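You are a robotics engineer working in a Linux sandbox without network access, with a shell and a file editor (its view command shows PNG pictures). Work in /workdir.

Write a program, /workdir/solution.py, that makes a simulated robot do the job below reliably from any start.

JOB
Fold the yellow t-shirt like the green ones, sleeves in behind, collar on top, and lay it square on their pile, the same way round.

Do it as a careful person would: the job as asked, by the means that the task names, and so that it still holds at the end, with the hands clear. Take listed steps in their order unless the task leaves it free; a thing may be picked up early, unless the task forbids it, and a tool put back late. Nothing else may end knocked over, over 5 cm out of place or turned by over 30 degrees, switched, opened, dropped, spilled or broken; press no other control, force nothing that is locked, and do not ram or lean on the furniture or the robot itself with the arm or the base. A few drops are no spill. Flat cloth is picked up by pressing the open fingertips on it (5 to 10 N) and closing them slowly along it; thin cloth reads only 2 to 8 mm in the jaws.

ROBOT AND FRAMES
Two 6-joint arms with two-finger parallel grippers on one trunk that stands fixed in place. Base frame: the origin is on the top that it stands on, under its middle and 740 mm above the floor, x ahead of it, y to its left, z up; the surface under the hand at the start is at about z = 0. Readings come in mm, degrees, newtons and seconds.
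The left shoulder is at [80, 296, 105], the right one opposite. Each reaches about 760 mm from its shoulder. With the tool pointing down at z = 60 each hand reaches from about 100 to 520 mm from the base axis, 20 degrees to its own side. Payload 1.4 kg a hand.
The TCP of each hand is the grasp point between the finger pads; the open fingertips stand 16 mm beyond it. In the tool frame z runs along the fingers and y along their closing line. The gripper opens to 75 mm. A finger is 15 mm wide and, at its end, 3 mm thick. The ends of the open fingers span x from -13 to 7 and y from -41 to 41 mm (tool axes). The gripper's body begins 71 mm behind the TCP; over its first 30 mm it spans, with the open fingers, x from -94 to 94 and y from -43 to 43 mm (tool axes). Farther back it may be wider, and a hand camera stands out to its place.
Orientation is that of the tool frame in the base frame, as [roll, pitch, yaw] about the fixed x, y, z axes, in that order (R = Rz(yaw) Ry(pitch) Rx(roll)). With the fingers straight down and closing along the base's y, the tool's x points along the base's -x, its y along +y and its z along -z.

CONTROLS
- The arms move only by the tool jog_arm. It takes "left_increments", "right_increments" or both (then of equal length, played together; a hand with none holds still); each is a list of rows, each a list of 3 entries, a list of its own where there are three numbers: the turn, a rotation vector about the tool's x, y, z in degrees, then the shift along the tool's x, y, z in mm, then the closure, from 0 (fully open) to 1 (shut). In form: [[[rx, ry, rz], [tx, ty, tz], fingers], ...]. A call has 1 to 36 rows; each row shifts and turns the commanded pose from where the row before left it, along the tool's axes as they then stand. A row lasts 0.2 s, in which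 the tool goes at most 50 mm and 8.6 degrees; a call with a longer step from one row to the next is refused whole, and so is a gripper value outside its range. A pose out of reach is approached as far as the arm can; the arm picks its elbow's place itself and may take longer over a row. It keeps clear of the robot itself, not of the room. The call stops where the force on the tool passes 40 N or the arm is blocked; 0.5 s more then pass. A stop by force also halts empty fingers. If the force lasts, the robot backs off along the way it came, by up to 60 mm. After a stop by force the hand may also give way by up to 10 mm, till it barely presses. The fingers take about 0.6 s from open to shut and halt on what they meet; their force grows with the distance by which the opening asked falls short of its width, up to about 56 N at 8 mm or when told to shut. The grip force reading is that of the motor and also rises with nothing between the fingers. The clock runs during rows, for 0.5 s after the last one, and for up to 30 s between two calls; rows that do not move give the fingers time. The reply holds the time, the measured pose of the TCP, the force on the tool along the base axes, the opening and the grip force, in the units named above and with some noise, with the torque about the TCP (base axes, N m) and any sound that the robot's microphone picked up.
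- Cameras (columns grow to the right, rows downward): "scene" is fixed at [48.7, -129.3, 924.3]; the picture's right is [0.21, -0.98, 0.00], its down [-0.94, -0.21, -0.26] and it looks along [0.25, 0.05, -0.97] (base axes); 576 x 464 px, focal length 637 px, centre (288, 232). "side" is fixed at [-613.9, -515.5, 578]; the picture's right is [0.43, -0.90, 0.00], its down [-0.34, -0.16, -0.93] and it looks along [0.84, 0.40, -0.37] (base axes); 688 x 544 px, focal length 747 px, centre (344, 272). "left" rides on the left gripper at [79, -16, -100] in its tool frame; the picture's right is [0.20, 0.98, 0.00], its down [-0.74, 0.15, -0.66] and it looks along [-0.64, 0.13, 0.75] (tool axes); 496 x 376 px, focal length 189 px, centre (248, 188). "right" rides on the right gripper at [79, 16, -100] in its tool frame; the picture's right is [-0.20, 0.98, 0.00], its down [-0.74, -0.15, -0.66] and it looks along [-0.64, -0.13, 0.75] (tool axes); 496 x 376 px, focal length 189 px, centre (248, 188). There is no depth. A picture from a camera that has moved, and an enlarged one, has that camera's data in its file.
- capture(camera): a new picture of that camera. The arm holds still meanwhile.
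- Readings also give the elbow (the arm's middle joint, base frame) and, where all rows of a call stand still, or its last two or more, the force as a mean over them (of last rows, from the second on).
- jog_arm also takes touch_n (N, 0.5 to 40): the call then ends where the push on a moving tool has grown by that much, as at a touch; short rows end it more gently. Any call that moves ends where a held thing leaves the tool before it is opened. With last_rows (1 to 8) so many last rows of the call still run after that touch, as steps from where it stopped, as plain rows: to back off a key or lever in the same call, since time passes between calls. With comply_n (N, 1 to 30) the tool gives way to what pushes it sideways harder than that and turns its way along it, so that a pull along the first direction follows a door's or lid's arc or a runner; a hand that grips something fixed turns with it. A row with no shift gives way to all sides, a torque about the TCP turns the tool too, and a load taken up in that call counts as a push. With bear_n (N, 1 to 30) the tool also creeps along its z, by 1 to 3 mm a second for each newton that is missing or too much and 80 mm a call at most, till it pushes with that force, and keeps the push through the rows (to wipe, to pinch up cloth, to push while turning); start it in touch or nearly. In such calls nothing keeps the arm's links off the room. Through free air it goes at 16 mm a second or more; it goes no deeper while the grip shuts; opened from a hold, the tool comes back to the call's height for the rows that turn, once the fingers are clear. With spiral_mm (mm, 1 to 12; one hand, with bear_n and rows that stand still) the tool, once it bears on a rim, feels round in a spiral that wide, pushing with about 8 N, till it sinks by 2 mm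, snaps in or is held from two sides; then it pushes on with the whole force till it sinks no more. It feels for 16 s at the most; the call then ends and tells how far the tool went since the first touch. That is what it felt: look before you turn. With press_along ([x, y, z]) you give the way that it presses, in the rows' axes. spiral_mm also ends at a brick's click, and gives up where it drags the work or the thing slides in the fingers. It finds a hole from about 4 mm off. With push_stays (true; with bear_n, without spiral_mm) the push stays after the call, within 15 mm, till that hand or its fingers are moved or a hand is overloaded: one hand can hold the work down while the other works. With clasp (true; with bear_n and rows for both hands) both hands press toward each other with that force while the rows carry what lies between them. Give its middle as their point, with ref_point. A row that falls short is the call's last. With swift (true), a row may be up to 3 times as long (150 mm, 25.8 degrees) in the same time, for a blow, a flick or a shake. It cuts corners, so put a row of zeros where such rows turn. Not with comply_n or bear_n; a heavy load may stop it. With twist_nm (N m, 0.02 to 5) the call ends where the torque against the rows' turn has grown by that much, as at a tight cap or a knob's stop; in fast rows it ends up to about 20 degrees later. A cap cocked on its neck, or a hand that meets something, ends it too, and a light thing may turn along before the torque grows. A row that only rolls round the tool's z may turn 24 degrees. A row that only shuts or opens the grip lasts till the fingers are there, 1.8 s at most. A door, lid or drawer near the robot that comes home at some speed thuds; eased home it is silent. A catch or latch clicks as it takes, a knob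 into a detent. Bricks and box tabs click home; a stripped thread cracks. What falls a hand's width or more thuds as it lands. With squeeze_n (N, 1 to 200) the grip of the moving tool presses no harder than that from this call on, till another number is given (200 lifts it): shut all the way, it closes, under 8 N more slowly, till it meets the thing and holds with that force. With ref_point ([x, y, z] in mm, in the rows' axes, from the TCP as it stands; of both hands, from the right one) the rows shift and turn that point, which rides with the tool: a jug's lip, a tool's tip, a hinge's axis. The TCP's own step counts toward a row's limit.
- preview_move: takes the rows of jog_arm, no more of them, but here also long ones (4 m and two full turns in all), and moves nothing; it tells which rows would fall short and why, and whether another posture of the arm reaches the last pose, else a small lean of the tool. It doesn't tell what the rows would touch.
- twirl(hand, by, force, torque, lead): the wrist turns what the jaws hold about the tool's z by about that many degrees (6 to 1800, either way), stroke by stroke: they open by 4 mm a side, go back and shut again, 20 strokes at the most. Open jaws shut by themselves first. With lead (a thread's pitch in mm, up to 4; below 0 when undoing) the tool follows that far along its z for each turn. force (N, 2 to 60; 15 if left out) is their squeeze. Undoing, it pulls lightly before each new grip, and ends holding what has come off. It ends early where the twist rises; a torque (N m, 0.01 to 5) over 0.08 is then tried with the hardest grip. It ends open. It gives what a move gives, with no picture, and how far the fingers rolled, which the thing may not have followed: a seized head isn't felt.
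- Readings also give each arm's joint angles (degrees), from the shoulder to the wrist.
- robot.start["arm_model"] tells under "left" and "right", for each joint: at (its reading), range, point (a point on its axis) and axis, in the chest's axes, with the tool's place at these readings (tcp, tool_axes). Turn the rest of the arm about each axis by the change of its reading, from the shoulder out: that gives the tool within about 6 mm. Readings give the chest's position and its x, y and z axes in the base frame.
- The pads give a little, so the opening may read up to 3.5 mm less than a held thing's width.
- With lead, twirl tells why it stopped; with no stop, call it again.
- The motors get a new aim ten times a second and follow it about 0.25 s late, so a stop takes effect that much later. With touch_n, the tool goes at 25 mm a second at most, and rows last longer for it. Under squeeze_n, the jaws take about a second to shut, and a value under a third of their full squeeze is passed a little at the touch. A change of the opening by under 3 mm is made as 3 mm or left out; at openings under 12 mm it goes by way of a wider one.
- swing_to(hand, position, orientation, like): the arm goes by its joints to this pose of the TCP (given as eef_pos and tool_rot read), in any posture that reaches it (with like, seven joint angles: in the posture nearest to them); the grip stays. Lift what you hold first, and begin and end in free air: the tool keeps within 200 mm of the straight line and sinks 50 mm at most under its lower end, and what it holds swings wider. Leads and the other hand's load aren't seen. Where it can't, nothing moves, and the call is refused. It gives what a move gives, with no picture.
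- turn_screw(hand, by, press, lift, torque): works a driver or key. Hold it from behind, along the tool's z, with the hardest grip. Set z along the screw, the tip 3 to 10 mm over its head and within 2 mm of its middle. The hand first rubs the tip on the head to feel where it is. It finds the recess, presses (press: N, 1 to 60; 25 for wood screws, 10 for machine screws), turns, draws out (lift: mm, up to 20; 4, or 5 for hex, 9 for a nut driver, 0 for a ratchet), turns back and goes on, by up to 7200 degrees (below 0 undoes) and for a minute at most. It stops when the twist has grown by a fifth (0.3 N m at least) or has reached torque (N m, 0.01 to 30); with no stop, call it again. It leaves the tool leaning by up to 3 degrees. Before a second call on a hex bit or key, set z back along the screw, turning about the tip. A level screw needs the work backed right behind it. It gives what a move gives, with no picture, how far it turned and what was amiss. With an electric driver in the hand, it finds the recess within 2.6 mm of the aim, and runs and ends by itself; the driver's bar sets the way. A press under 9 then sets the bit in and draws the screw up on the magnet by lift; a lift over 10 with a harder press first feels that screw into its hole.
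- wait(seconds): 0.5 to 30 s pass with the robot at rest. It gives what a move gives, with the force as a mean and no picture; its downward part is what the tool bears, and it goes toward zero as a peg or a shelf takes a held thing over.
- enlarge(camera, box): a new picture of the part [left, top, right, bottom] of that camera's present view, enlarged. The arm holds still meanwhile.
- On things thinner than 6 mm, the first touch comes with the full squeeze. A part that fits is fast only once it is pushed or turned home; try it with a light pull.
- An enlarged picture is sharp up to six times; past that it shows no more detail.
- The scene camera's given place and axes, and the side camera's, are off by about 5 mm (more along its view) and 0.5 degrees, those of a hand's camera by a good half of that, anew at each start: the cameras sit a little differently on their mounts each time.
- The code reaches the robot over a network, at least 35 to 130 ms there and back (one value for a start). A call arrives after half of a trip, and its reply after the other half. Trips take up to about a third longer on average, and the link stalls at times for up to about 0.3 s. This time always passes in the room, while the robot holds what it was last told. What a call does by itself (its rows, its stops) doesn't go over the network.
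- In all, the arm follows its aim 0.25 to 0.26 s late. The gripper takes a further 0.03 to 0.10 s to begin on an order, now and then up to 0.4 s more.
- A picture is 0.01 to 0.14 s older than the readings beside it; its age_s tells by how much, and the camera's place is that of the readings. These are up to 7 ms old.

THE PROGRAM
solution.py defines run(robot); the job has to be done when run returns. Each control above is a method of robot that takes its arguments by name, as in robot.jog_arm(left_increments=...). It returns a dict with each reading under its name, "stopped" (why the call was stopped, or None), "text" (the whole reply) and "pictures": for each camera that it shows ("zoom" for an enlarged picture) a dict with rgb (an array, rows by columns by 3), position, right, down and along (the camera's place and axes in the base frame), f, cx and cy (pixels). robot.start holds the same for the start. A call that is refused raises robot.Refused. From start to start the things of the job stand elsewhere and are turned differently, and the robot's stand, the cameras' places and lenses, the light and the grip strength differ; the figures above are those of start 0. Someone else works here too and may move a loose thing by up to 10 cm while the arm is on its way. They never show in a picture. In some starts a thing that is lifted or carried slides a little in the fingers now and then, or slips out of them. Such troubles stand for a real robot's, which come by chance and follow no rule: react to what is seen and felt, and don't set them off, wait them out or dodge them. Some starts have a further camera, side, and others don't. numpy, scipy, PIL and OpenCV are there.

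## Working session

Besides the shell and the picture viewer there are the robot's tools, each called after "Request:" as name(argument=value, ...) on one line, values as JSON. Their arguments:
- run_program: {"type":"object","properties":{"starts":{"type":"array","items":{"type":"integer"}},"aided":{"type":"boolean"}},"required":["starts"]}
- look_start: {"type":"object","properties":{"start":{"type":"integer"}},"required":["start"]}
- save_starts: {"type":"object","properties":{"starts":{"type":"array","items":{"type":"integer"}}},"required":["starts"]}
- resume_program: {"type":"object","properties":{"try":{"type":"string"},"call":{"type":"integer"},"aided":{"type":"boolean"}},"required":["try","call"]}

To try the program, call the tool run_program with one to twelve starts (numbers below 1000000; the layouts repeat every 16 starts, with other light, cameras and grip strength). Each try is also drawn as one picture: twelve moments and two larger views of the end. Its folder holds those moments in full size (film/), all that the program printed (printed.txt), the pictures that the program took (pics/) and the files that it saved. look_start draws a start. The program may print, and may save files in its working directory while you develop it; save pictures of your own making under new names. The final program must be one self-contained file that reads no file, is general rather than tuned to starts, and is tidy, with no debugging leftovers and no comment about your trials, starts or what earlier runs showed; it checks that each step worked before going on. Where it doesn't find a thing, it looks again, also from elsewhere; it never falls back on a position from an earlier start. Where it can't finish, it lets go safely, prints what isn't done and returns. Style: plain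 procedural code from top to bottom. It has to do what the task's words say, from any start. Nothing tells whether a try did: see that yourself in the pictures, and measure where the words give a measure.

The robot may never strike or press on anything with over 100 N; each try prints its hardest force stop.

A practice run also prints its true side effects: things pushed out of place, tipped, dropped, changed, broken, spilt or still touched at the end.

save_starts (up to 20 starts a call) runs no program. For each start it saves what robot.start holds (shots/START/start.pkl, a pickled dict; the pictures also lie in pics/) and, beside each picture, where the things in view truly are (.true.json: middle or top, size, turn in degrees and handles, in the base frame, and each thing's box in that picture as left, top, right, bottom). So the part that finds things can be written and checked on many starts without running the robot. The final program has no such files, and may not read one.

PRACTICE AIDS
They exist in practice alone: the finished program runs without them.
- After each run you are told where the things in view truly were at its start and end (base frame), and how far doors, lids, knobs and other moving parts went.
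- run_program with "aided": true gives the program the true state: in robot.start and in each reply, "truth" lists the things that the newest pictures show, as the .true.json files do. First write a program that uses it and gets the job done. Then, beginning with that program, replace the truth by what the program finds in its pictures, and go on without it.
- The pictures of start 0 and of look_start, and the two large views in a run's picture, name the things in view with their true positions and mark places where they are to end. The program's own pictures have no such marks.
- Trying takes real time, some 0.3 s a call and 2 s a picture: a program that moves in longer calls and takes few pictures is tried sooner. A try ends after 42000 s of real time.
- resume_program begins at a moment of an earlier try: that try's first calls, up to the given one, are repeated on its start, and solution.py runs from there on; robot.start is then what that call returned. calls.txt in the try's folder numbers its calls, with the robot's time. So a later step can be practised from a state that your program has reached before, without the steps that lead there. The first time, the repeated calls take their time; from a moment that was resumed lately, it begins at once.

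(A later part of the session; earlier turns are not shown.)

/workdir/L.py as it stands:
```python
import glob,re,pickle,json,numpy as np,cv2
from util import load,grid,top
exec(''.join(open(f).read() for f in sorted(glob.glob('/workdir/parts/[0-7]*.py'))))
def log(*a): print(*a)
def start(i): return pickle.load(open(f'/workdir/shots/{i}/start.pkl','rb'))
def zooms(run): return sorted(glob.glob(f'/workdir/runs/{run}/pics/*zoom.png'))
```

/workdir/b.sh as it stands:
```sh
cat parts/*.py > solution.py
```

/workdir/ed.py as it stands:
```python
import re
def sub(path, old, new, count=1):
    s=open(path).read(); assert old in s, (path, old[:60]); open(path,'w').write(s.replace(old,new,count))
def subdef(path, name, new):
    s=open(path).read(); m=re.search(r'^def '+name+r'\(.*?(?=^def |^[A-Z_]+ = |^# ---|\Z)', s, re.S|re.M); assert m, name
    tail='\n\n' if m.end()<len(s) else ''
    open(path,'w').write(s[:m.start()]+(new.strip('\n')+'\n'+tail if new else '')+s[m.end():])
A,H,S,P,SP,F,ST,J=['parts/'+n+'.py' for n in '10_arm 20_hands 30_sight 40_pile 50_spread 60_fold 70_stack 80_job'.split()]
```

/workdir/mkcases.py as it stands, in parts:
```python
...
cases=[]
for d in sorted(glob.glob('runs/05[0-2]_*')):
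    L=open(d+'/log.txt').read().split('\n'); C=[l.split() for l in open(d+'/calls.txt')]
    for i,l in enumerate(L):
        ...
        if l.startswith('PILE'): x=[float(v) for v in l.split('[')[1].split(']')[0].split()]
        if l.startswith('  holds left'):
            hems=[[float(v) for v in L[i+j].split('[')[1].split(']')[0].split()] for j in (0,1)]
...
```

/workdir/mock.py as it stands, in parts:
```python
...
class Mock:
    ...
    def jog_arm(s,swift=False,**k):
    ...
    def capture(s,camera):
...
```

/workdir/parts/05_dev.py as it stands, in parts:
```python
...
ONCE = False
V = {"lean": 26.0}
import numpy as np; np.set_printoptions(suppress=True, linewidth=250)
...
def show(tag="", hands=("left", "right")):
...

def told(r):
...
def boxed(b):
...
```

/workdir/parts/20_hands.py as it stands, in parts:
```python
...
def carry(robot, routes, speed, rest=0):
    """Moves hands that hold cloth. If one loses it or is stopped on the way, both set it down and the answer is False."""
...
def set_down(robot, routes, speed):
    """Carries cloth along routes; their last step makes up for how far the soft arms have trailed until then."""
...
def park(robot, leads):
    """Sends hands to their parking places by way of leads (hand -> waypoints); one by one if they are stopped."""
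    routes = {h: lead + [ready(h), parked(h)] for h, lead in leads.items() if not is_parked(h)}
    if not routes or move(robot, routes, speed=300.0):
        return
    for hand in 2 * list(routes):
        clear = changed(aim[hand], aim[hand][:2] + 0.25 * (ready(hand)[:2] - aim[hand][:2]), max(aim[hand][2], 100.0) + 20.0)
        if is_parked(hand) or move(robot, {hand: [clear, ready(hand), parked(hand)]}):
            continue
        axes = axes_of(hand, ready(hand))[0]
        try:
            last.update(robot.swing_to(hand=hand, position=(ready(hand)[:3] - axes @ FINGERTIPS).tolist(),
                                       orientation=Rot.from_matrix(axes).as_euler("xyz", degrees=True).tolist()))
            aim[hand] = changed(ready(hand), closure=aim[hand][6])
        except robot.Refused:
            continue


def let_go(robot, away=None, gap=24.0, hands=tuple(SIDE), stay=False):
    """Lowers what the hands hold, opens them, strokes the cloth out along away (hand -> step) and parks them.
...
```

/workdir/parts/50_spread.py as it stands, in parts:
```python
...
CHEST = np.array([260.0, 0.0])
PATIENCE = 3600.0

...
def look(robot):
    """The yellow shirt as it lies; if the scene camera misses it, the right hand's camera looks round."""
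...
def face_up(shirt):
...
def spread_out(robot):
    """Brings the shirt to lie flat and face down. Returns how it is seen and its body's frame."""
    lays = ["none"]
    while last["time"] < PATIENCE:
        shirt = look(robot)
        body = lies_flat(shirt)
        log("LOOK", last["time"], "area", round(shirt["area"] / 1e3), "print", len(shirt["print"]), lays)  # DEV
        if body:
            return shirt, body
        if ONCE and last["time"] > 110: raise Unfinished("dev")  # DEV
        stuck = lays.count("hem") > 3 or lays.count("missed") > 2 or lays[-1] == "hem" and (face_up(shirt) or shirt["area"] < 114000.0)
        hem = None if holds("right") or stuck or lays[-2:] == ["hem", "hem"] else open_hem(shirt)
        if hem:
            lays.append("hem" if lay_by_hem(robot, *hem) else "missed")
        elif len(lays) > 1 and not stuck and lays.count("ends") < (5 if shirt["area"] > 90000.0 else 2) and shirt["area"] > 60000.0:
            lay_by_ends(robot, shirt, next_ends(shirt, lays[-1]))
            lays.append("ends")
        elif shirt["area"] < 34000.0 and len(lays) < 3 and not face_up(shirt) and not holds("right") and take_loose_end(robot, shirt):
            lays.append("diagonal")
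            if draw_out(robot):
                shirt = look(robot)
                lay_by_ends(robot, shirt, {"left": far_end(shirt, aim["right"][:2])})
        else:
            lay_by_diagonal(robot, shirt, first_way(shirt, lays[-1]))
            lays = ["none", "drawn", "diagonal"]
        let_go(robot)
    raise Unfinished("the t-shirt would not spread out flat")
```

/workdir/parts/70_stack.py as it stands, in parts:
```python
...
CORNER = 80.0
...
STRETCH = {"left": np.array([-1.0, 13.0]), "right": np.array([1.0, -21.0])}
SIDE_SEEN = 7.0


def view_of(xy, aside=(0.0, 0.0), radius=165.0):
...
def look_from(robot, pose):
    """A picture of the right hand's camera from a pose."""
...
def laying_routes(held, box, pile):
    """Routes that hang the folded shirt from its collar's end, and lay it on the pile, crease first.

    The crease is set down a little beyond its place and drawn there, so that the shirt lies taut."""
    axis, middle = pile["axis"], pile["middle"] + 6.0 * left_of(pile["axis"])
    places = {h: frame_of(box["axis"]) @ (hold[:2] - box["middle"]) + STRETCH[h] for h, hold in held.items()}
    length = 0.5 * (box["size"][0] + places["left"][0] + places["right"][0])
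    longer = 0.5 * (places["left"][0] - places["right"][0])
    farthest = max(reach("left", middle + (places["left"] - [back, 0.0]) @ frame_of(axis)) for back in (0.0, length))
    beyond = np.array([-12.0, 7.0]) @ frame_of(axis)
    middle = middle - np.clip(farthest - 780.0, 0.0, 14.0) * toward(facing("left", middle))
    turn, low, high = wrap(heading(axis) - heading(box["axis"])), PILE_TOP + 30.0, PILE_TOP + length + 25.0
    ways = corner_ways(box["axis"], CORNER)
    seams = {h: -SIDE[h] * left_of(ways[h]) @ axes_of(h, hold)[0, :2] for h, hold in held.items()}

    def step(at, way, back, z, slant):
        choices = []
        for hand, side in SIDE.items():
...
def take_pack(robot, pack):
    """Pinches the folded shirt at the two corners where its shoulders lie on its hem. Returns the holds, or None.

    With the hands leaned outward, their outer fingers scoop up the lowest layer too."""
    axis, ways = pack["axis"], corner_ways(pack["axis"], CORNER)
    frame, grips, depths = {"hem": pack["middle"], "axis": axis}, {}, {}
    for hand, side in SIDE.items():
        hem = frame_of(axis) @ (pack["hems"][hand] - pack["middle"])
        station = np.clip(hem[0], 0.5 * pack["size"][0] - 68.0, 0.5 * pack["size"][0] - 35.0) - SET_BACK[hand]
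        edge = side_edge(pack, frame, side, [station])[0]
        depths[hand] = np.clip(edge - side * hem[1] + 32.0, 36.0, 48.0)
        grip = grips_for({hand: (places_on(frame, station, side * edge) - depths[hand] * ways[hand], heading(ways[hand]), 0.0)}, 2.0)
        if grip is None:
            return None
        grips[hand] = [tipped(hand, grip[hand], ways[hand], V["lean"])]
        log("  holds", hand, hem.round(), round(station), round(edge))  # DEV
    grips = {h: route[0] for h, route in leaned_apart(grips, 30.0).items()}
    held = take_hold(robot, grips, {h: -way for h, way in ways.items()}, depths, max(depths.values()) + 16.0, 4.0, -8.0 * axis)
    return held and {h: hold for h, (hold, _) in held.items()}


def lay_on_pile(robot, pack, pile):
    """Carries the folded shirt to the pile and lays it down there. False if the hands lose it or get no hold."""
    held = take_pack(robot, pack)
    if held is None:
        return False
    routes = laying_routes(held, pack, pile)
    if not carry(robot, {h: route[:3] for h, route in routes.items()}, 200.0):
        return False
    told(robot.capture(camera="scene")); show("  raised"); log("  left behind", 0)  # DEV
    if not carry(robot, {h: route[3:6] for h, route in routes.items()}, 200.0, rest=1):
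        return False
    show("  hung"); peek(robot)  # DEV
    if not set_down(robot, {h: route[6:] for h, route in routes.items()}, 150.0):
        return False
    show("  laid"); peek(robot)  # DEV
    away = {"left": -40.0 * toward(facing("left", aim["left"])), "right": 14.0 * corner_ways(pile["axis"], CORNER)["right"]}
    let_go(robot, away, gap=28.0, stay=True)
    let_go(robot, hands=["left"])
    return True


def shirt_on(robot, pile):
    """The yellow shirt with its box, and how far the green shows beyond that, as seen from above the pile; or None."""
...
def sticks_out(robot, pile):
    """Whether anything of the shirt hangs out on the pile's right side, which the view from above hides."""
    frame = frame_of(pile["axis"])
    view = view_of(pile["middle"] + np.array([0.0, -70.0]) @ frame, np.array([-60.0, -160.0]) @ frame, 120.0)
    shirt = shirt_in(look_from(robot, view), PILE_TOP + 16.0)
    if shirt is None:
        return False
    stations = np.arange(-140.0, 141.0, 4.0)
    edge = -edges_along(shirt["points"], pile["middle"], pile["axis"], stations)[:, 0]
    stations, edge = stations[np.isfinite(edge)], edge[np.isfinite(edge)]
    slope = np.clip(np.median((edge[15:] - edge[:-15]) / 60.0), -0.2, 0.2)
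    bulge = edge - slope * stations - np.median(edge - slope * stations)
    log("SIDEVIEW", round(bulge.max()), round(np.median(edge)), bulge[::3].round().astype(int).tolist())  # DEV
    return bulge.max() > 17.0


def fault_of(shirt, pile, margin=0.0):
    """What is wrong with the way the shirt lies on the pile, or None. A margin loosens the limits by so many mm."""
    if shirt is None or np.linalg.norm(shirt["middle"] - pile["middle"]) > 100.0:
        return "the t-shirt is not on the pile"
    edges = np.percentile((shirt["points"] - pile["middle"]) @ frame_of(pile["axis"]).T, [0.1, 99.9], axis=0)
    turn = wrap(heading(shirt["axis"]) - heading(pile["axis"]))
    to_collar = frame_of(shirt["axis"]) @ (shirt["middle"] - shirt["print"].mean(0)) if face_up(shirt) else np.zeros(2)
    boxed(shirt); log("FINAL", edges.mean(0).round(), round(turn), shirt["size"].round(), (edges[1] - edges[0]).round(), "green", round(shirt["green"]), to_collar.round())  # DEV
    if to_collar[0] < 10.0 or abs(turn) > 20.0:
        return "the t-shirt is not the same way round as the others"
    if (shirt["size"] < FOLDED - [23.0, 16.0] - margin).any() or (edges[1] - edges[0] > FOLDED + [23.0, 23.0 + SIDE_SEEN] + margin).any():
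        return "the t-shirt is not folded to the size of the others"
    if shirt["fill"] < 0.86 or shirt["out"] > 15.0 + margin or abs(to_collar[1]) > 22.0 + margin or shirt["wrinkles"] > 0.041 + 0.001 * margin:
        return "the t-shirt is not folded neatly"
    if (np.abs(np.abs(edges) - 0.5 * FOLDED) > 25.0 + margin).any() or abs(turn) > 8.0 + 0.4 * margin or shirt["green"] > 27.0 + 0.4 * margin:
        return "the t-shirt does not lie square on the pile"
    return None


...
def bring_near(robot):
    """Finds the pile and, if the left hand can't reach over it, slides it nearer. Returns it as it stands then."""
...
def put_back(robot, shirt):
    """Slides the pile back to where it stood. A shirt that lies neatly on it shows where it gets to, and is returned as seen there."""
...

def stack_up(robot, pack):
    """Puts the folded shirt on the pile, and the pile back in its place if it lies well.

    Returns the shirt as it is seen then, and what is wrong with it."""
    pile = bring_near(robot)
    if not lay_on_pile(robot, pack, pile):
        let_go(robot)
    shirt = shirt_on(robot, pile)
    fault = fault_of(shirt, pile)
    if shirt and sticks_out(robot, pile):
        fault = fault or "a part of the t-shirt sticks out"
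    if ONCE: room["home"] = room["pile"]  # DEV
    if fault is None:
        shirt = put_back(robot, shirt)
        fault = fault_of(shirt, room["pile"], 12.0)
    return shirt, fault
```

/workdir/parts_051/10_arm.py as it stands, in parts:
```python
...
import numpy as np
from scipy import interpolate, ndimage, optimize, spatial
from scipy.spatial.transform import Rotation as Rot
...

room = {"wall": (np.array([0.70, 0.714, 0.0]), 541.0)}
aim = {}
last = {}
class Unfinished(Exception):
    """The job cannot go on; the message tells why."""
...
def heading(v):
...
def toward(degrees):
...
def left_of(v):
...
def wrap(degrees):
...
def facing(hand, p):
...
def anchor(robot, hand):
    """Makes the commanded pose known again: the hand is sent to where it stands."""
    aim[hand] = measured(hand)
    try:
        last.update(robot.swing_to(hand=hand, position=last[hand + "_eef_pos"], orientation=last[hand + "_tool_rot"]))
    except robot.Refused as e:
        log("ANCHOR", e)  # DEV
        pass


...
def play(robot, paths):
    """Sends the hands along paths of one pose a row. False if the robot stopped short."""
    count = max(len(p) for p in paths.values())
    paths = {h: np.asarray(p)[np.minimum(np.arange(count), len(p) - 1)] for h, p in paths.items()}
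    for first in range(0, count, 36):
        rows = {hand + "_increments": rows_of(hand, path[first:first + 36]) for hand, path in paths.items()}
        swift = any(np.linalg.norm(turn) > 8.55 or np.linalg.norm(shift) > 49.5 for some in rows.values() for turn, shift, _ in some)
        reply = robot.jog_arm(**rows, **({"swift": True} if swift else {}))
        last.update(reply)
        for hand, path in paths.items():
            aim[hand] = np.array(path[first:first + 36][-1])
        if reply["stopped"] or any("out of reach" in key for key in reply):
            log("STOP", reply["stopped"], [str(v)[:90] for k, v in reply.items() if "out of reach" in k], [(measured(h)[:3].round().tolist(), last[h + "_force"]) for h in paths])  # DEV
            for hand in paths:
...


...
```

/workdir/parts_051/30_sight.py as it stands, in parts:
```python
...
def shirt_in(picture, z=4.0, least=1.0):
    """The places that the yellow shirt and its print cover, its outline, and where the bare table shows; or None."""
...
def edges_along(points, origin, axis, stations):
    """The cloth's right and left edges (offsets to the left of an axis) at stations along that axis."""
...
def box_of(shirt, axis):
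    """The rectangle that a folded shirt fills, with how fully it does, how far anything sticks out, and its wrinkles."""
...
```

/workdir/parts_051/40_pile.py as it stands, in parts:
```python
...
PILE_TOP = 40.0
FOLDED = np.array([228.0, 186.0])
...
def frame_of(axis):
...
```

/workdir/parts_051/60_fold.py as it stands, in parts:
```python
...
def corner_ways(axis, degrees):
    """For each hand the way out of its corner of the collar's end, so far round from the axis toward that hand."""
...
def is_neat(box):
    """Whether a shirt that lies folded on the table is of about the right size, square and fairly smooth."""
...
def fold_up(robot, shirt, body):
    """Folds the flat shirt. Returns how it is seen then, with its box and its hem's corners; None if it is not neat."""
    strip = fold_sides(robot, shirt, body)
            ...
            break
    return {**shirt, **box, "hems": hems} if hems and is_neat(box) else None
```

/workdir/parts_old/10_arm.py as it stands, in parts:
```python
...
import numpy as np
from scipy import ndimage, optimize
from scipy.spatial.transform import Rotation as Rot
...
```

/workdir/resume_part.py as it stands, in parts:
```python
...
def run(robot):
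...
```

```bash
cd /workdir && python - <<'E'
import glob,re,json,numpy as np
from L import *
for d in sorted(glob.glob('runs/049_*')+glob.glob('runs/05[0-2]_*')):
    L=open(d+'/log.txt').read().split('\n'); fresh=False
    for i,l in enumerate(L):
        if l.startswith('HALF'): fresh=True
        if l.startswith('BOX'): box=l
        if l.startswith('   truth'): tr=json.loads(l.split('truth ')[1].replace('None','null'))
        if l.startswith('  holds left') and fresh:
            fresh=False; t0=tr
            mid=np.array([float(v) for v in box.split('[')[1].split(']')[0].split()]); ax=toward(float(box.split(']')[1].split()[0])); Fr=frame_of(ax)
            hs=[re.sub(r'\.?\s+',' ',L[i+j].split('[')[1]).replace('.]',']') for j in (0,1)]
            P={}; res=None
            for j in range(i,min(i+30,len(L))):
                m=L[j]
                if m.startswith('  pinch'):
                    for h,p,g in re.findall(r'([lr]) \[(.*?)\] e.*?gap ([\d.]+)',m):
                        p=np.array([float(v) for v in p.split(',')]); P.setdefault(h,[]).append(f"{(Fr@(p[:2]-mid)).round().astype(int).tolist()}z{p[2]:.0f} g{g}")
                if m.startswith('  raised'):
                    res=[c[2] for c in json.loads([x for x in L[j-2:j] if 'truth' in x][-1].split('truth ')[1].replace('None','null'))[0]][:2]; break
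            hc=[[*(Fr@(np.array(c[:2])-mid)).round().astype(int).tolist(),c[2]] for c in t0[0][:2]]
            print(d[5:].replace('_start',' '),'MISS' if res and min(res)<80 else '    ',res,str(hc).replace(' ',''),'|',hs[0],P.get('l',[''])[0].replace(', ',','),'|',hs[1],P.get('r',[''])[0].replace(', ',','))
E
```

```text
049 176 MISS [2, 137] [[52,39,13],[52,-22,5]] | 46 94] 39 99 [36,55]z8 g5.5 |  47 -84] 30 105 [31,-52]z9 g6.0
049 179      [162, 163] [[64,48,9],[38,-93,2]] |  52 102] 44 102 [36,55]z4 g6.8 |  53 -97] 36 110 [37,-63]z9 g8.5
049 180      [177, 142] [[81,28,7],[49,-54,13]] | 58 84] 50 105 [40,42]z8 g6.0 |  45 -100] 29 111 [38,-77]z6 g7.2
049 181      [202, 177] [[74,39,10],[68,-65,12]] | 68 91] 60 97 [52,53]z0 g4.2 |  56 -93] 39 96 [39,-59]z10 g6.7
049 182 MISS [41, 152] [[73,0,10],[59,-51,14]] | 59 63] 51 100 [44,37]z9 g4.8 |  47 -94] 30 101 [32,-55]z11 g7.5
049 183      [188, 143] [[69,40,20],[42,-38,18]] | 57 84] 49 92 [42,38]z5 g8.8 |  52 -84] 35 94 [38,-50]z11 g7.0
049 184 MISS [54, 143] [[60,21,3],[45,-41,7]] | 37 87] 36 90 [31,40]z12 g4.6 |  35 -91] 27 94 [22,-48]z13 g6.9
049 185      [186, 189] [[85,44,13],[72,-81,15]] | 62 98] 54 97 [44,48]z15 g8.0 |  65 -91] 48 100 [49,-66]z10 g8.0
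049 188      [197, 157] [[74,21,8],[48,-45,19]] | 66 75] 58 79 [50,38]z6 g6.3 |  41 -85] 24 92 [21,-48]z9 g8.2
049 191      [160, 165] [[60,20,15],[65,-35,6]] | 48 90] 40 97 [36,62]z5 g4.2 |  58 -84] 41 98 [41,-47]z7 g6.1
050 224      [189, 150] [[74,28,10],[73,-28,13]] | 62 84] 54 88 [46,43]z8 g4.4 |  46 -83] 29 90 [32,-51]z10 g6.6
050 227      [170, 140] [[67,27,9],[50,-18,16]] | 55 81] 47 85 [40,45]z4 g6.4 |  52 -63] 35 89 [41,-53]z6 g1.9
050 229      [181, 158] [[58,15,13],[60,-22,10]] | 60 83] 52 87 [45,45]z1 g4.0 |  40 -84] 26 89 [28,-54]z9 g5.9
050 230 MISS [77, 130] [[58,11,13],[53,-14,8]] | 46 78] 38 97 [33,43]z8 g5.1 |  52 -88] 35 97 [35,-54]z9 g7.0
050 231      [174, 146] [[64,21,12],[65,-12,9]] | 55 92] 47 90 [43,48]z5 g7.7 |  54 -78] 37 89 [37,-40]z12 g6.7
050 232      [183, 167] [[76,12,6],[66,-39,18]] | 54 83] 46 82 [40,30]z10 g7.9 |  50 -81] 33 81 [33,-29]z20 g4.8
050 238 MISS [2, 133] [[46,-1,7],[48,-27,12]] | 40 76] 43 103 [36,52]z2 g5.3 |  38 -81] 34 99 [36,-51]z10 g7.8
050 239      [178, 160] [[76,40,10],[68,-15,8]] | 60 93] 52 94 [46,50]z5 g4.1 |  62 -77] 45 92 [45,-47]z8 g7.4
051 240      [175, 157] [[74,27,7],[70,-30,7]] | 59 88] 51 88 [45,42]z8 g4.1 |  59 -82] 42 92 [41,-49]z9 g7.1
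051 262 MISS [161, 56] [[55,22,17],[67,-18,12]] | 36 90] 34 89 [28,37]z8 g7.1 |  54 -80] 37 89 [37,-45]z10 g4.3
051 294 MISS [168, 2] [[71,20,10],[70,-9,12]] | 49 83] 41 83 [37,38]z9 g5.0 |  59 -81] 42 82 [49,-51]z9 g2.7
052 304      [154, 156] [[58,18,11],[52,-32,10]] | 46 87] 41 88 [43,98]z1 g0.0 |  35 -80] 32 90 [35,-44]z11 g8.2
052 304      [188, 176] [[71,38,8],[65,-67,12]] | 57 76] 49 93 [40,36]z8 g6.6 |  47 -85] 30 91 [33,-53]z10 g8.7
052 304      [195, 184] [[67,15,8],[62,-66,21]] | 54 81] 46 87 [37,37]z8 g7.1 |  44 -73] 27 87 [27,-39]z14 g7.0
052 305      [180, 156] [[73,29,14],[44,-37,16]] | 46 82] 38 86 [31,29]z9 g9.0 |  45 -78] 28 85 [33,-54]z11 g7.0
052 306      [186, 159] [[67,13,17],[62,-25,13]] | 51 84] 43 87 [36,33]z11 g6.7 |  45 -84] 28 88 [26,-45]z10 g6.2
052 307 MISS [183, 2] [[76,15,22],[48,-73,2]] | 65 78] 57 83 [48,37]z5 g6.7 |  34 -77] 20 87 [20,-52]z8 g4.9
052 307      [182, 159] [[70,18,16],[67,-34,14]] | 62 83] 54 87 [46,41]z4 g8.1 |  49 -75] 32 87 [35,-41]z11 g7.5
052 307 MISS [156, 2] [[65,32,6],[39,-2,6]] | 45 92] 38 93 [33,58]z4 g4.6 |  39 -71] 29 96 [40,-56]z11 g4.6
052 310      [180, 144] [[69,34,14],[56,-21,15]] | 44 90] 36 92 [28,34]z10 g7.8 |  53 -81] 36 89 [39,-42]z12 g7.8
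052 310      [158, 183] [[43,40,15],[56,-74,9]] | 49 94] 41 94 [36,32]z14 g8.1 |  45 -87] 28 95 [26,-42]z12 g7.6
052 310      [173, 146] [[70,17,16],[65,-18,17]] | 50 87] 42 88 [36,36]z9 g4.6 |  58 -85] 41 89 [37,-43]z12 g8.7
052 311      [184, 156] [[74,20,9],[72,-32,10]] | 64 86] 56 88 [50,46]z5 g4.8 |  63 -82] 46 87 [44,-47]z10 g4.5
052 313      [164, 158] [[80,37,9],[63,-45,10]] | 51 85] 43 90 [37,41]z12 g7.7 |  43 -82] 26 92 [30,-56]z10 g5.1
052 314      [182, 144] [[73,22,13],[57,-22,7]] | 69 86] 61 87 [54,43]z4 g4.8 |  53 -90] 36 92 [36,-46]z12 g6.2
052 314      [175, 140] [[59,38,8],[61,-40,13]] | 54 91] 46 94 [39,46]z5 g4.6 |  55 -89] 38 99 [38,-48]z12 g7.0
052 315      [190, 158] [[73,21,14],[73,-18,15]] | 65 83] 57 84 [52,42]z3 g6.1 |  57 -80] 40 85 [42,-48]z10 g6.4
052 316      [184, 157] [[73,23,16],[71,-23,10]] | 57 87] 49 88 [44,44]z6 g6.5 |  63 -83] 46 87 [45,-49]z9 g6.8
052 317      [177, 164] [[57,23,14],[55,-4,7]] | 46 85] 38 92 [30,26]z12 g6.8 |  45 -77] 28 94 [31,-59]z7 g3.7
052 317      [188, 163] [[70,18,11],[73,-36,11]] | 55 82] 47 98 [36,22]z11 g7.5 |  56 -91] 39 95 [42,-99]z3 g0.0
052 318      [196, 114] [[75,17,11],[69,-1,12]] | 72 79] 64 82 [56,42]z2 g5.3 |  55 -84] 38 82 [41,-57]z10 g2.6
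052 318      [161, 162] [[58,36,11],[66,-46,13]] | 49 95] 41 99 [36,56]z2 g4.0 |  48 -91] 31 92 [35,-53]z9 g6.5
052 318      [204, 161] [[66,28,9],[55,-7,11]] | 56 81] 48 88 [38,43]z2 g7.0 |  37 -81] 25 86 [31,-55]z10 g5.3
```

```bash
cd /workdir && sed -i 's/V = {"lean": 26.0}//' parts/05_dev.py && sed -i 's/V\["lean"\]/16.0/' parts/70_stack.py && sh b.sh && cat tr.py fin.py && python tr.py 052 | uniq; python - <<'E'
import json,glob
f=sorted(glob.glob('/workdir/shots/200/pics/*scene*.true.json'))[0]
print(open(f).read()[:1500])
E
```

```text
# tr.py BATCHGLOB: on-pile measure against truth
import glob,re,json,sys,numpy as np
np.set_printoptions(suppress=True,linewidth=200)
for d in sorted(glob.glob(f'runs/{sys.argv[1]}_*')):
    L=open(d+'/log.txt').read().split('\n'); g=None; tr=None; seen=set(); x=None
    for i,l in enumerate(L):
        if l.startswith('   green'):
            c=json.loads(l[9:].split(']')[0]+']')
            if c[2]>20: g=(np.array(c[:2]),float(l.split(']')[1].split()[0]))
        if l.startswith('   truth'): tr=(i,json.loads(l.split()[1]))
        if l.startswith('PILE'): x=np.array([float(v) for v in l.split('[')[1].split(']')[0].split()])
        if l.startswith('FINAL') and tr and i-tr[0]<6 and tr[0] not in seen:
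            seen.add(tr[0]); a=np.radians(g[1]); F=np.array([[np.cos(a),np.sin(a)],[-np.sin(a),np.cos(a)]])
            C=(np.array(tr[1][4])[:,:2]-g[0])@F.T; N=(np.array(tr[1][1])[:2]-g[0])@F.T
            C=C[np.argsort(C[:,0])]; cr=C[:2][np.argsort(C[:2,1])]; co=C[2:][np.argsort(C[2:,1])]
            print(d[5:].replace('start',''),l[6:].split('green')[0],'| crease',cr.round().astype(int).tolist(),'collar',co.round().astype(int).tolist(),'neck',N.round(),'top',tr[1][3],'pile err',((x[:2]-g[0])@F.T).round(),round(x[2]-g[1]))
from L import *
from sv2 import tt
import sys
def log(*a): pass
def topview(f,size=330):
    p=load(f); s=shirt_in(p,PILE_TOP+16)
    if s is None: return cv2.resize(cv2.imread(f),(size,size))
    ax=unit(s['points'].mean(0)-s['print'].mean(0)) if len(s['print']) else toward(45)
    b=box_of(s,ax); st=np.linspace(-165,165,size); xy=b['middle']-st[:,None,None]*b['axis']-st[None,:,None]*left_of(b['axis'])
    return np.ascontiguousarray(sample(p,xy,PILE_TOP+10)[0][...,::-1].astype(np.uint8))
if __name__=='__main__':
    cols=int(sys.argv[2]); ims=[]; size=min(2000//cols,340)
    for a in sys.argv[3:]:
        if a.isdigit():
            while len(ims)%cols: ims.append(np.zeros((size,size,3),np.uint8))
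            d=f'runs/{sys.argv[1]}_start{a}'; continue
        f=glob.glob(f"{d}/pics/{a[:3]}_{dict(s='scene',S='scene',W='scene',r='right',l='left',z='zoom',v='right')[a[3]]}.png")[0]
        im={'s':lambda: tt(load(f),50,380,70,400,330/size),'S':lambda: tt(load(f),-30,470,-20,480,500/size),'W':lambda: tt(load(f),-100,600,-130,570,700/size),'v':lambda: topview(f,size)}.get(a[3],lambda: cv2.resize(cv2.imread(f)[:300,80:420] if a[3] in 'rl' else cv2.imread(f),(size,size)))()
        cv2.putText(im,d.split('start')[1]+' '+a,(3,16),0,0.55,(0,0,255),2); ims.append(im[:size,:size])
    cv2.imwrite('v/a.png',grid(ims,cols))
052_304 [ -5. -15.] 4 [215. 189.] [228. 201.]  | crease [[-103, -118], [-116, 64]] collar [[100, -71], [91, 22]] neck [ 73. -17.] top 97 pile err [11. -9.] -1
052_304 [  5. -14.] 6 [222. 194.] [231. 208.]  | crease [[-88, -114], [-107, 72]] collar [[115, -59], [96, 83]] neck [98.  0.] top 87 pile err [11. -4.] 1
052_304 [  8. -12.] 10 [221. 199.] [234. 221.]  | crease [[-78, -115], [-104, 70]] collar [[112, -49], [98, 83]] neck [91. -8.] top 92 pile err [ 10. -10.] -2
052_305 [  6. -12.] -8 [208. 185.] [226. 197.]  | crease [[-106, -97], [-80, 85]] collar [[94, -97], [107, 62]] neck [104. -17.] top 87 pile err [-2. -4.] 2
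052_305 [  4. -11.] -8 [215. 184.] [236. 201.]  | crease [[-106, -97], [-79, 85]] collar [[94, -99], [108, 63]] neck [108. -19.] top 86 pile err [116.  96.] -3
052_306 [  4. -11.] 0 [222. 186.] [228. 189.]  | crease [[-109, -107], [-97, 68]] collar [[95, -98], [110, 58]] neck [107. -21.] top 82 pile err [  3. -20.] -6
052_310 [  1. -20.] -2 [213. 194.] [224. 199.]  | crease [[-106, -119], [-107, 71]] collar [[92, -87], [89, 69]] neck [ 75. -13.] top 90 pile err [-11. -10.] 2
052_310 [ 0. -9.] 3 [206. 197.] [217. 214.]  | crease [[-101, -110], [-111, 66]] collar [[99, -69], [99, 56]] neck [64. -7.] top 88 pile err [-10. -10.] 2
052_310 [ -3. -20.] 0 [217. 191.] [223. 195.]  | crease [[-114, -113], [-107, 64]] collar [[114, -68], [100, 60]] neck [ 99. -19.] top 84 pile err [ -8. -13.] 2
052_310 [ -1. -20.] 0 [220. 193.] [228. 196.]  | crease [[-114, -113], [-106, 64]] collar [[116, -67], [101, 61]] neck [100. -19.] top 84 pile err [85. 63.] 4
052_311 [-3.  3.] -4 [219. 178.] [229. 183.]  | crease [[-111, -84], [-104, 91]] collar [[94, -79], [104, 77]] neck [100.  -0.] top 78 pile err [-2. -3.] 1
052_311 [-4.  3.] -4 [222. 168.] [231. 177.]  | crease [[-113, -84], [-103, 85]] collar [[94, -83], [100, 73]] neck [104.  -5.] top 79 pile err [66. 48.] 1
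052_313 [ 7. -1.] 0 [222. 202.] [232. 215.]  | crease [[-109, -89], [-90, 96]] collar [[102, -84], [112, 74]] neck [109.  -3.] top 81 pile err [ 7. -3.] -8
052_314 [-3. -5.] 2 [213. 187.] [222. 191.]  | crease [[-107, -96], [-119, 81]] collar [[104, -52], [73, 79]] neck [75. -1.] top 89 pile err [-5. -5.] 1
052_315 [-1. -5.] 6 [215. 182.] [225. 196.]  | crease [[-101, -103], [-117, 71]] collar [[106, -57], [82, 91]] neck [90.  8.] top 83 pile err [-3. -3.] 2
052_315 [-1. -6.] 6 [217. 181.] [230. 195.]  | crease [[-100, -102], [-116, 71]] collar [[106, -58], [80, 90]] neck [92.  8.] top 82 pile err [68. 62.] 7
052_316 [ 9. -1.] 4 [223. 195.] [239. 202.]  | crease [[-98, -103], [-110, 84]] collar [[110, -64], [92, 91]] neck [101.   9.] top 79 pile err [ 4. -0.] 2
{"time_s": 0.0, "things": [{"name": "yellow stamped t-shirt", "centre": [228.0, -173.0, 30.0], "corners": [[133.0, -224.0, 2.0], [241.0, -271.0, 35.0], [327.0, -157.0, 50.0], [161.0, -63.0, 19.0]], "top_z": 78.0, "own_corners": [[195.0, -189.0, 2.0], [161.0, -141.0, 2.0], [174.0, -181.0, 23.0], [252.0, -148.0, 2.0]], "lies_open": 0.21, "neck": [207.0, -104.0, 2.0], "box": [203, 273, 339, 375]}, {"name": "folded green t-shirt", "centre": [475.0, -325.0, 31.0], "size": [189.0, 229.0, 21.0], "yaw": -52.0, "tilt": 0, "foot_top_z": [21.0, 42.0], "box": [390, 256, 519, 411]}, {"name": "folded green t-shirt", "centre": [485.0, -320.0, 10.0], "size": [189.0, 229.0, 21.0], "yaw": -54.0, "tilt": 0, "foot_top_z": [-2.0, 22.0], "box": [383, 252, 508, 363]}]}
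```

```bash
cd /workdir && python - <<'E'
import subprocess,re,json,numpy as np
np.set_printoptions(suppress=True,linewidth=200,precision=1)
rows=[];prev=None
for b in ('049','050','051','052'):
    for l in subprocess.run(['python','tr.py',b],capture_output=True,text=True).stdout.split('\n'):
        if not l: continue
        k=int(l.split()[0][4:]); e=[float(v) for v in l.split('pile err [')[1].split(']')[0].split()]
        if np.hypot(*e)>45: continue
        f=[float(v) for v in l.split('[')[1].split(']')[0].split()]; turn=float(l.split(']')[1].split()[0])
        cr=np.array(json.loads(l.split('crease ')[1].split(' collar')[0])); co=np.array(json.loads(l.split('collar ')[1].split(' neck')[0]))
        n=[float(v) for v in l.split('neck [')[1].split(']')[0].split()]
        w=cr[1,1]-cr[0,1]
        if not 160<w<205: continue
        ct=np.degrees(np.arctan2(cr[0,0]-cr[1,0],w))
        rows.append([k%16,k,*cr.mean(0),ct,w,*co.mean(0),*n,*f,turn,*e,float(l.split()[-1])])
R=np.array(rows); R=R[np.argsort(R[:,0],kind='stable')]
print('lay  k  crease(al,lat) turn w  collar(al,lat) neck(al,lat) FINAL(al,lat) turn  pileerr(al,lat,turn)')
print(R.round().astype(int)); print(R.mean(0)); print(R.std(0))
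E
```

```text
lay  k  crease(al,lat) turn w  collar(al,lat) neck(al,lat) FINAL(al,lat) turn  pileerr(al,lat,turn)
[[   0  224  -98  -23    3  182  106    0   94    9    3  -14    3    9   -6    0]
 [   0  240 -101    0   -2  188   93  -14  112  -18    6  -11   -4   12   -3   -2]
 [   0  240 -101    0   -2  188   93  -14  112  -18    6  -11   -4   12   -3   -2]
 [   0  304 -110  -27    4  182   96  -24   73  -17   -5  -15    4   11   -9   -1]
 [   0  304  -98  -21    6  186  106   12   98    0    5  -14    6   11   -4    1]
 [   0  304  -91  -22    8  185  105   17   91   -8    8  -12   10   10  -10   -2]
 [   1  305  -93   -6   -8  182  100  -18  104  -17    6  -12   -8   -2   -4    2]
 [   2  306 -103  -20   -4  175  102  -20  107  -21    4  -11    0    3  -20   -6]
 [   2  306 -103  -20   -4  175  102  -20  107  -21    4  -11    0    3  -20   -6]
 [   3  179  -96    8   -3  199  100   -6   98   -7    2   -3   -7    5    0   -1]
 [   3  179  -96    8   -3  199  100   -6   98   -7    2   -3   -7    5    0   -1]
 [   3  227 -108   10    1  171   92   17   92   16   -6   12    2    4   -2   -1]
 [   3  227 -108   10    1  171   92   17   92   16   -6   12    2    4   -2   -1]
 [   4  180 -103    0   -6  189   86   10  109   10    1    5   -1    6   12    1]
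 [   5  181 -108   -6    4  196   82   23   95   15   -6   10    5    4    0   -1]
 [   5  229 -100  -18    5  173  106  -12   91   10    2   -6    4    4   -3    0]
 [   5  229 -100  -18    5  173  106  -12   91   10    2   -6    4    4   -3    0]
 [   6  182  -83  -24  -15  175  102  -12   99  -28    2  -25   -4   -5  -10    2]
 [   6  230  -87  -18   -7  172   58  -26   57  -31  -11  -25   -8   -9  -12    2]
 [   6  294  -97   30    4  185   58  -10   49   -1   -3   15  -22  -10   -9    2]
 [   6  310 -106  -24    0  190   90   -9   75  -13    1  -20   -2  -11  -10    2]
 [   6  310 -106  -22    3  176   99   -6   64   -7    0   -9    3  -10  -10    2]
 [   6  310 -110  -24   -2  177  107   -4   99  -19   -3  -20    0   -8  -13    2]
 [   7  183 -101   -3   -2  188  101    1  103    5   -2   -5   -1    0   -2    0]
 [   7  183 -101   -3   -2  188  101    1  103    5   -2   -5   -1    0   -2    0]
 [   7  231 -102   -2   -2  175  106   -6  105   -9    5   -6   -1    1   -1   -1]
 [   7  231 -102   -2   -2  175  106   -6  105   -9    5   -6   -1    1   -1   -1]
 [   7  311 -108    4   -2  175   99   -1  100    0   -3    3   -4   -2   -3    1]
 [   8  184 -104   -6   -3  189   74   -4   46  -11  -10   -2   -1   -4  -15   -2]
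 [   8  232 -104    2   -2  164  101   -2   90    0    0    7    1   -2  -22   -3]
 [   8  232 -104    2   -2  164  101   -2   90    0    0    7    1   -2  -22   -3]
 [   9  185  -94   -8   -3  187   96  -22  106  -17    9  -10   -4    4    5   -3]
 [   9  185  -94   -8   -3  187   96  -22  106  -17    9  -10   -4    4    5   -3]
 [   9  313 -100    4   -6  185  107   -5  109   -3    7   -1    0    7   -3   -8]
 [   9  313 -100    4   -6  185  107   -5  109   -3    7   -1    0    7   -3   -8]
 [  10  314 -113   -8    4  177   88   14   75   -1   -3   -5    2   -5   -5    1]
 [  11  315 -109  -16    5  174   94   17   90    8   -1   -5    6   -3   -3    2]
 [  12  188 -112   -2    2  177   97   -4   96   16   -7    2   -2    2   -7    2]
 [  12  316 -104  -10    4  187  101   14  101    9    9   -1    4    4    0    2]
 [  12  316 -104  -10    4  187  101   14  101    9    9   -1    4    4    0    2]
 [  14  238 -115   -2    1  176   74   36  101   22   -8   21   11    5   -1    1]
 [  15  191 -108    4    0  199   92   20   82    3   -3   12    3   -1    3   -1]
 [  15  191 -108    4    0  199   92   20   82    3   -3   12    3   -1    3   -1]
 [  15  239 -112    2    0  184   94   13   98   11   -2    8    1   -2    3   -1]
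 [  15  239 -112    2    0  184   94   13   98   11   -2    8    1   -2    3   -1]]
[   6.6  247.3 -102.6   -6.3   -0.6  182.1   95.7   -0.6   93.4   -2.6    0.6   -3.4   -0.1    1.5   -4.6   -0.7]
[ 4.4 51.9  6.8 12.   4.4  8.8 11.2 14.5 15.6 13.   5.3 10.6  5.3  5.9  7.2  2.5]
```

```bash
cd /workdir && python - <<'E'
from ed import *
# refused calls count as stops
sub(A,'''        reply = robot.jog_arm(**rows, **({"swift": True} if swift else {}))
''','''        try:
            reply = robot.jog_arm(**rows, **({"swift": True} if swift else {}))
        except robot.Refused:
            log("STOP refused")  # DEV
            return False
''')
sub(A,'''    except robot.Refused as e:
        log("ANCHOR", e)  # DEV
        pass
''','''    except robot.Refused:
        log("ANCHOR")  # DEV
        return
''')
sub(A,'from scipy import interpolate, ndimage','from scipy import ndimage')
sub(SP,'PATIENCE = 3600.0','PATIENCE = 3300.0')
sub(SP,'''    while last["time"] < PATIENCE:
        shirt = look(robot)
''','''    for _ in range(50):
        shirt = look(robot)
''')
sub(SP,'''        if ONCE and last["time"] > 110: raise Unfinished("dev")  # DEV
''','''        if ONCE and last["time"] > 110: raise Unfinished("dev")  # DEV
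        if last["time"] > PATIENCE:
            break
''')
sub(F,'''    """Folds the flat shirt. Returns how it is seen then, with its box and its hem's corners; None if it is not neat."""''',
'''    """Folds the flat shirt. Returns its box, with where in that box its hem's corners are; None if it is not neat."""''')
sub(F,'''    return {**shirt, **box, "hems": hems} if hems and is_neat(box) else None
''','''    if hems is None or not is_neat(box):
        return None
    return {**box, "hems": {hand: frame_of(box["axis"]) @ (hem - box["middle"]) for hand, hem in hems.items()}}
''')
sub(ST,'''        hem = frame_of(axis) @ (pack["hems"][hand] - pack["middle"])
''','''        hem = pack["hems"][hand]
''')
sub(ST,'''    axis, middle = pile["axis"], pile["middle"] + 6.0 * left_of(pile["axis"])
''','''    miss = np.mean(room["misses"], axis=0)
    axis, middle = toward(heading(pile["axis"]) - miss[2]), pile["middle"] + ([0.0, 8.0] - miss[:2]) @ frame_of(pile["axis"])
''')
sub(ST,'''    The crease is set down a little beyond its place and drawn there, so that the shirt lies taut."""''',
'''    The crease is set down a little beyond its place and drawn there, so that the shirt lies taut.
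    If the shirt has been laid on this pile before, the aim makes up for how far it has missed."""''')
sub(ST,'np.array([-12.0, 7.0]) @ frame_of(axis)','np.array([-12.0, 11.0]) @ frame_of(axis)')
subdef(ST,'lay_on_pile','''def lay_on_pile(robot, pack, pile):
    """Carries the folded shirt to the pile and lays it down there. False if the hands lose it or get no hold."""
    shirt = look(robot)
    pack = {**pack, **shirt, **box_of(shirt, pack["axis"])}
    held = take_pack(robot, pack)
    if held is None:
        return False
    routes = laying_routes(held, pack, pile)
    if not carry(robot, {h: route[:3] for h, route in routes.items()}, 200.0):
        return False
    told(robot.capture(camera="scene")); show("  raised"); log("  left behind", 0)  # DEV
    if not carry(robot, {h: route[3:6] for h, route in routes.items()}, 200.0, rest=1):
        return False
    show("  hung")  # DEV
    if not set_down(robot, {h: route[6:] for h, route in routes.items()}, 150.0):
        return False
    show("  laid")  # DEV
    away = {"left": -40.0 * toward(facing("left", aim["left"])), "right": 14.0 * corner_ways(pile["axis"], CORNER)["right"]}
    let_go(robot, away, gap=28.0, stay=True)
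    let_go(robot, hands=["left"])
    return True
''')
subdef(ST,'fault_of','''def miss_of(shirt, pile):
    """How far the shirt lies from the pile's middle, toward the collar and to the left, and by how much it is turned."""
    return np.append(frame_of(pile["axis"]) @ (shirt["middle"] - pile["middle"]), wrap(heading(shirt["axis"]) - heading(pile["axis"])))


def fault_of(shirt, pile, margin):
    """What is wrong with the way the shirt lies on the pile, or None. The margin loosens the limits by so many mm."""
    if shirt is None or np.linalg.norm(shirt["middle"] - pile["middle"]) > 100.0:
        return "the t-shirt is not on the pile"
    edges = np.percentile((shirt["points"] - pile["middle"]) @ frame_of(pile["axis"]).T, [0.1, 99.9], axis=0)
    turn = abs(miss_of(shirt, pile)[2])
    to_collar = frame_of(shirt["axis"]) @ (shirt["middle"] - shirt["print"].mean(0)) if face_up(shirt) else np.zeros(2)
    boxed(shirt); log("FINAL", edges.mean(0).round(), round(miss_of(shirt, pile)[2]), shirt["size"].round(), (edges[1] - edges[0]).round(), "green", round(shirt["green"]), to_collar.round())  # DEV
    if to_collar[0] < 10.0 or turn > 20.0:
        return "the t-shirt is not the same way round as the others"
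    if (shirt["size"] < FOLDED - [20.0, 14.0] - margin).any() or (edges[1] - edges[0] > FOLDED + [19.0, 19.0 + SIDE_SEEN] + margin).any():
        return "the t-shirt is not folded to the size of the others"
    if shirt["fill"] < 0.92 - 0.01 * margin or shirt["out"] > 13.0 + 0.5 * margin or shirt["wrinkles"] > 0.038 + 0.001 * margin:
        return "the t-shirt is not folded neatly"
    if abs(to_collar[1] - PRINT_ASIDE) > 18.0 + margin:
        return "the t-shirt's collar is not in the middle"
    if (np.abs(np.abs(edges) - 0.5 * FOLDED) > 20.0 + margin).any() or turn > 7.0 + 0.3 * margin or shirt["green"] > 22.0 + margin:
        return "the t-shirt does not lie square on the pile"
    return None
''')
sub(ST,'SIDE_SEEN = 7.0\n','SIDE_SEEN = 7.0\nPRINT_ASIDE = 9.0\n')
sub(ST,'''    shirt = shirt_in(look_from(robot, view), PILE_TOP + 16.0)
    if shirt is None:
        return False
    stations = np.arange(-140.0, 141.0, 4.0)
    edge = -edges_along(shirt["points"], pile["middle"], pile["axis"], stations)[:, 0]
    stations, edge = stations[np.isfinite(edge)], edge[np.isfinite(edge)]
''','''    shirt = shirt_in(look_from(robot, view), PILE_TOP + 16.0)
    if shirt is None:
        return False
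    stations = np.arange(-140.0, 141.0, 4.0)
    edge = -edges_along(shirt["points"], pile["middle"], pile["axis"], stations)[:, 0]
    stations, edge = stations[np.isfinite(edge)], edge[np.isfinite(edge)]
    if len(edge) < 20:
        return False
''')
subdef(ST,'stack_up','''def stack_up(robot, pack):
    """Puts the folded shirt on the pile, and the pile back in its place if it lies well.

    Returns the shirt as it is seen then, and what is wrong with it. It is judged more strictly while much time is left."""
    pile = bring_near(robot)
    if not lay_on_pile(robot, pack, pile):
        let_go(robot)
    shirt, margin = shirt_on(robot, pile), np.interp(last["time"] / PATIENCE, [0.15, 0.75], [0.0, 6.0])
    fault = fault_of(shirt, pile, margin)
    if fault is None and sticks_out(robot, pile):
        fault = "a part of the t-shirt sticks out"
    if ONCE: room["home"] = room["pile"]  # DEV
    if fault is None:
        shirt = put_back(robot, shirt)
        return shirt, fault_of(shirt, room["pile"], margin + 14.0)
    if shirt and shirt["fill"] > 0.9 and (np.abs(miss_of(shirt, pile)) < [35.0, 35.0, 14.0]).all():
        room["misses"].append(np.mean(room["misses"], axis=0) + miss_of(shirt, pile))
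    return shirt, fault
''')
sub(A,'room = {"wall": (np.array([0.70, 0.714, 0.0]), 541.0)}','room = {"wall": (np.array([0.70, 0.714, 0.0]), 541.0), "misses": [np.zeros(3)]}')
E
sh b.sh; python - <<'E'
# replay the new limits on logged finals
import glob,re,numpy as np
for d in sorted(glob.glob('/workdir/runs/05[0-2]_*')):
    L=open(d+'/log.txt').read().split('\n'); back=False
    for i,l in enumerate(L):
        if l.startswith('BACK'): back=True
        if l.startswith('LOOK'): back=False
        if l.startswith('FINAL') and not back and not L[i-2].startswith('SIDEVIEW'):
            v=[float(x) for x in re.findall(r'-?\d+\.?\d*',l)]; b=L[i-1].split(']')[-1].split(); fill,out,wr=float(b[0]),float(b[1]),float(b[2])
            c=np.array(v[:2]); turn=v[2]; size=np.array(v[3:5]); ext=np.array(v[5:7]); green=v[7]; tc=v[8:10]
            ed=np.abs(np.abs(np.array([c-ext/2,c+ext/2]))-[114,93]).max()
            need={'short':max(208-size[0],172-size[1]),'big':max(ext[0]-247,ext[1]-212),'fill':(0.92-fill)*100,'out':(out-13)*2,'wr':wr-38,'collar':abs(tc[1]-9)-18,'edge':ed-20,'turn':(abs(turn)-7)/0.3,'green':green-22}
            print(d[-12:],{k:round(x) for k,x in need.items() if x>0}, 'wr',wr,'fill',fill,'out',out)
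E
```

```text
050_start224 {'edge': 2} wr 36.0 fill 0.99 out 9.0
050_start227 {} wr 29.0 fill 0.97 out 9.0
050_start229 {} wr 33.0 fill 0.98 out 10.0
050_start230 {'short': 5, 'fill': 4, 'wr': 39, 'edge': 18, 'turn': 3} wr 77.0 fill 0.88 out 9.0
050_start231 {} wr 32.0 fill 0.99 out 7.0
050_start232 {'short': 2} wr 33.0 fill 0.99 out 5.0
050_start238 {'big': 36, 'edge': 32, 'turn': 13} wr 32.0 fill 0.93 out 11.0
050_start239 {} wr 31.0 fill 0.99 out 8.0
051_start240 {'big': 1, 'wr': 1, 'edge': 4} wr 39.0 fill 0.97 out 12.0
051_start262 {'short': 4, 'turn': 10} wr 36.0 fill 0.95 out 8.0
051_start294 {'short': 5, 'big': 9, 'fill': 5, 'wr': 6, 'edge': 12, 'turn': 50, 'green': 9} wr 44.0 fill 0.87 out 10.0
052_start304 {'wr': 28, 'edge': 2} wr 66.0 fill 0.94 out 12.0
052_start304 {'edge': 5} wr 34.0 fill 0.96 out 10.0
052_start304 {'big': 9, 'edge': 10, 'turn': 10} wr 35.0 fill 0.95 out 9.0
052_start305 {'turn': 3} wr 30.0 fill 0.99 out 7.0
052_start306 {} wr 24.0 fill 0.98 out 7.0
052_start310 {'edge': 6} wr 37.0 fill 0.96 out 8.0
052_start310 {'short': 2, 'big': 2, 'out': 10, 'edge': 3} wr 38.0 fill 0.93 out 18.0
052_start310 {'edge': 4} wr 27.0 fill 0.99 out 8.0
052_start311 {} wr 23.0 fill 1.0 out 8.0
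052_start313 {'big': 3} wr 29.0 fill 0.98 out 12.0
052_start314 {'wr': 4} wr 42.0 fill 0.95 out 9.0
052_start315 {} wr 35.0 fill 0.98 out 6.0
052_start316 {} wr 33.0 fill 0.97 out 12.0
```

```bash
cd /workdir && python wr.py v 050 051 052 | tail -3; python - <<'E'
from PIL import Image
import glob
ims=[]
for k in (305,306,310,311,313,315,316):
    im=Image.open(f'/workdir/runs/052_start{k}/film.png'); print(im.size, sorted(glob.glob(f'/workdir/runs/052_start{k}/film/*'))[-3:]); break
E
```

```text
31
(1280, 1000) ['/workdir/runs/052_start305/film/09_300s.png', '/workdir/runs/052_start305/film/10_359s.png', '/workdir/runs/052_start305/film/11_416s.png']
```

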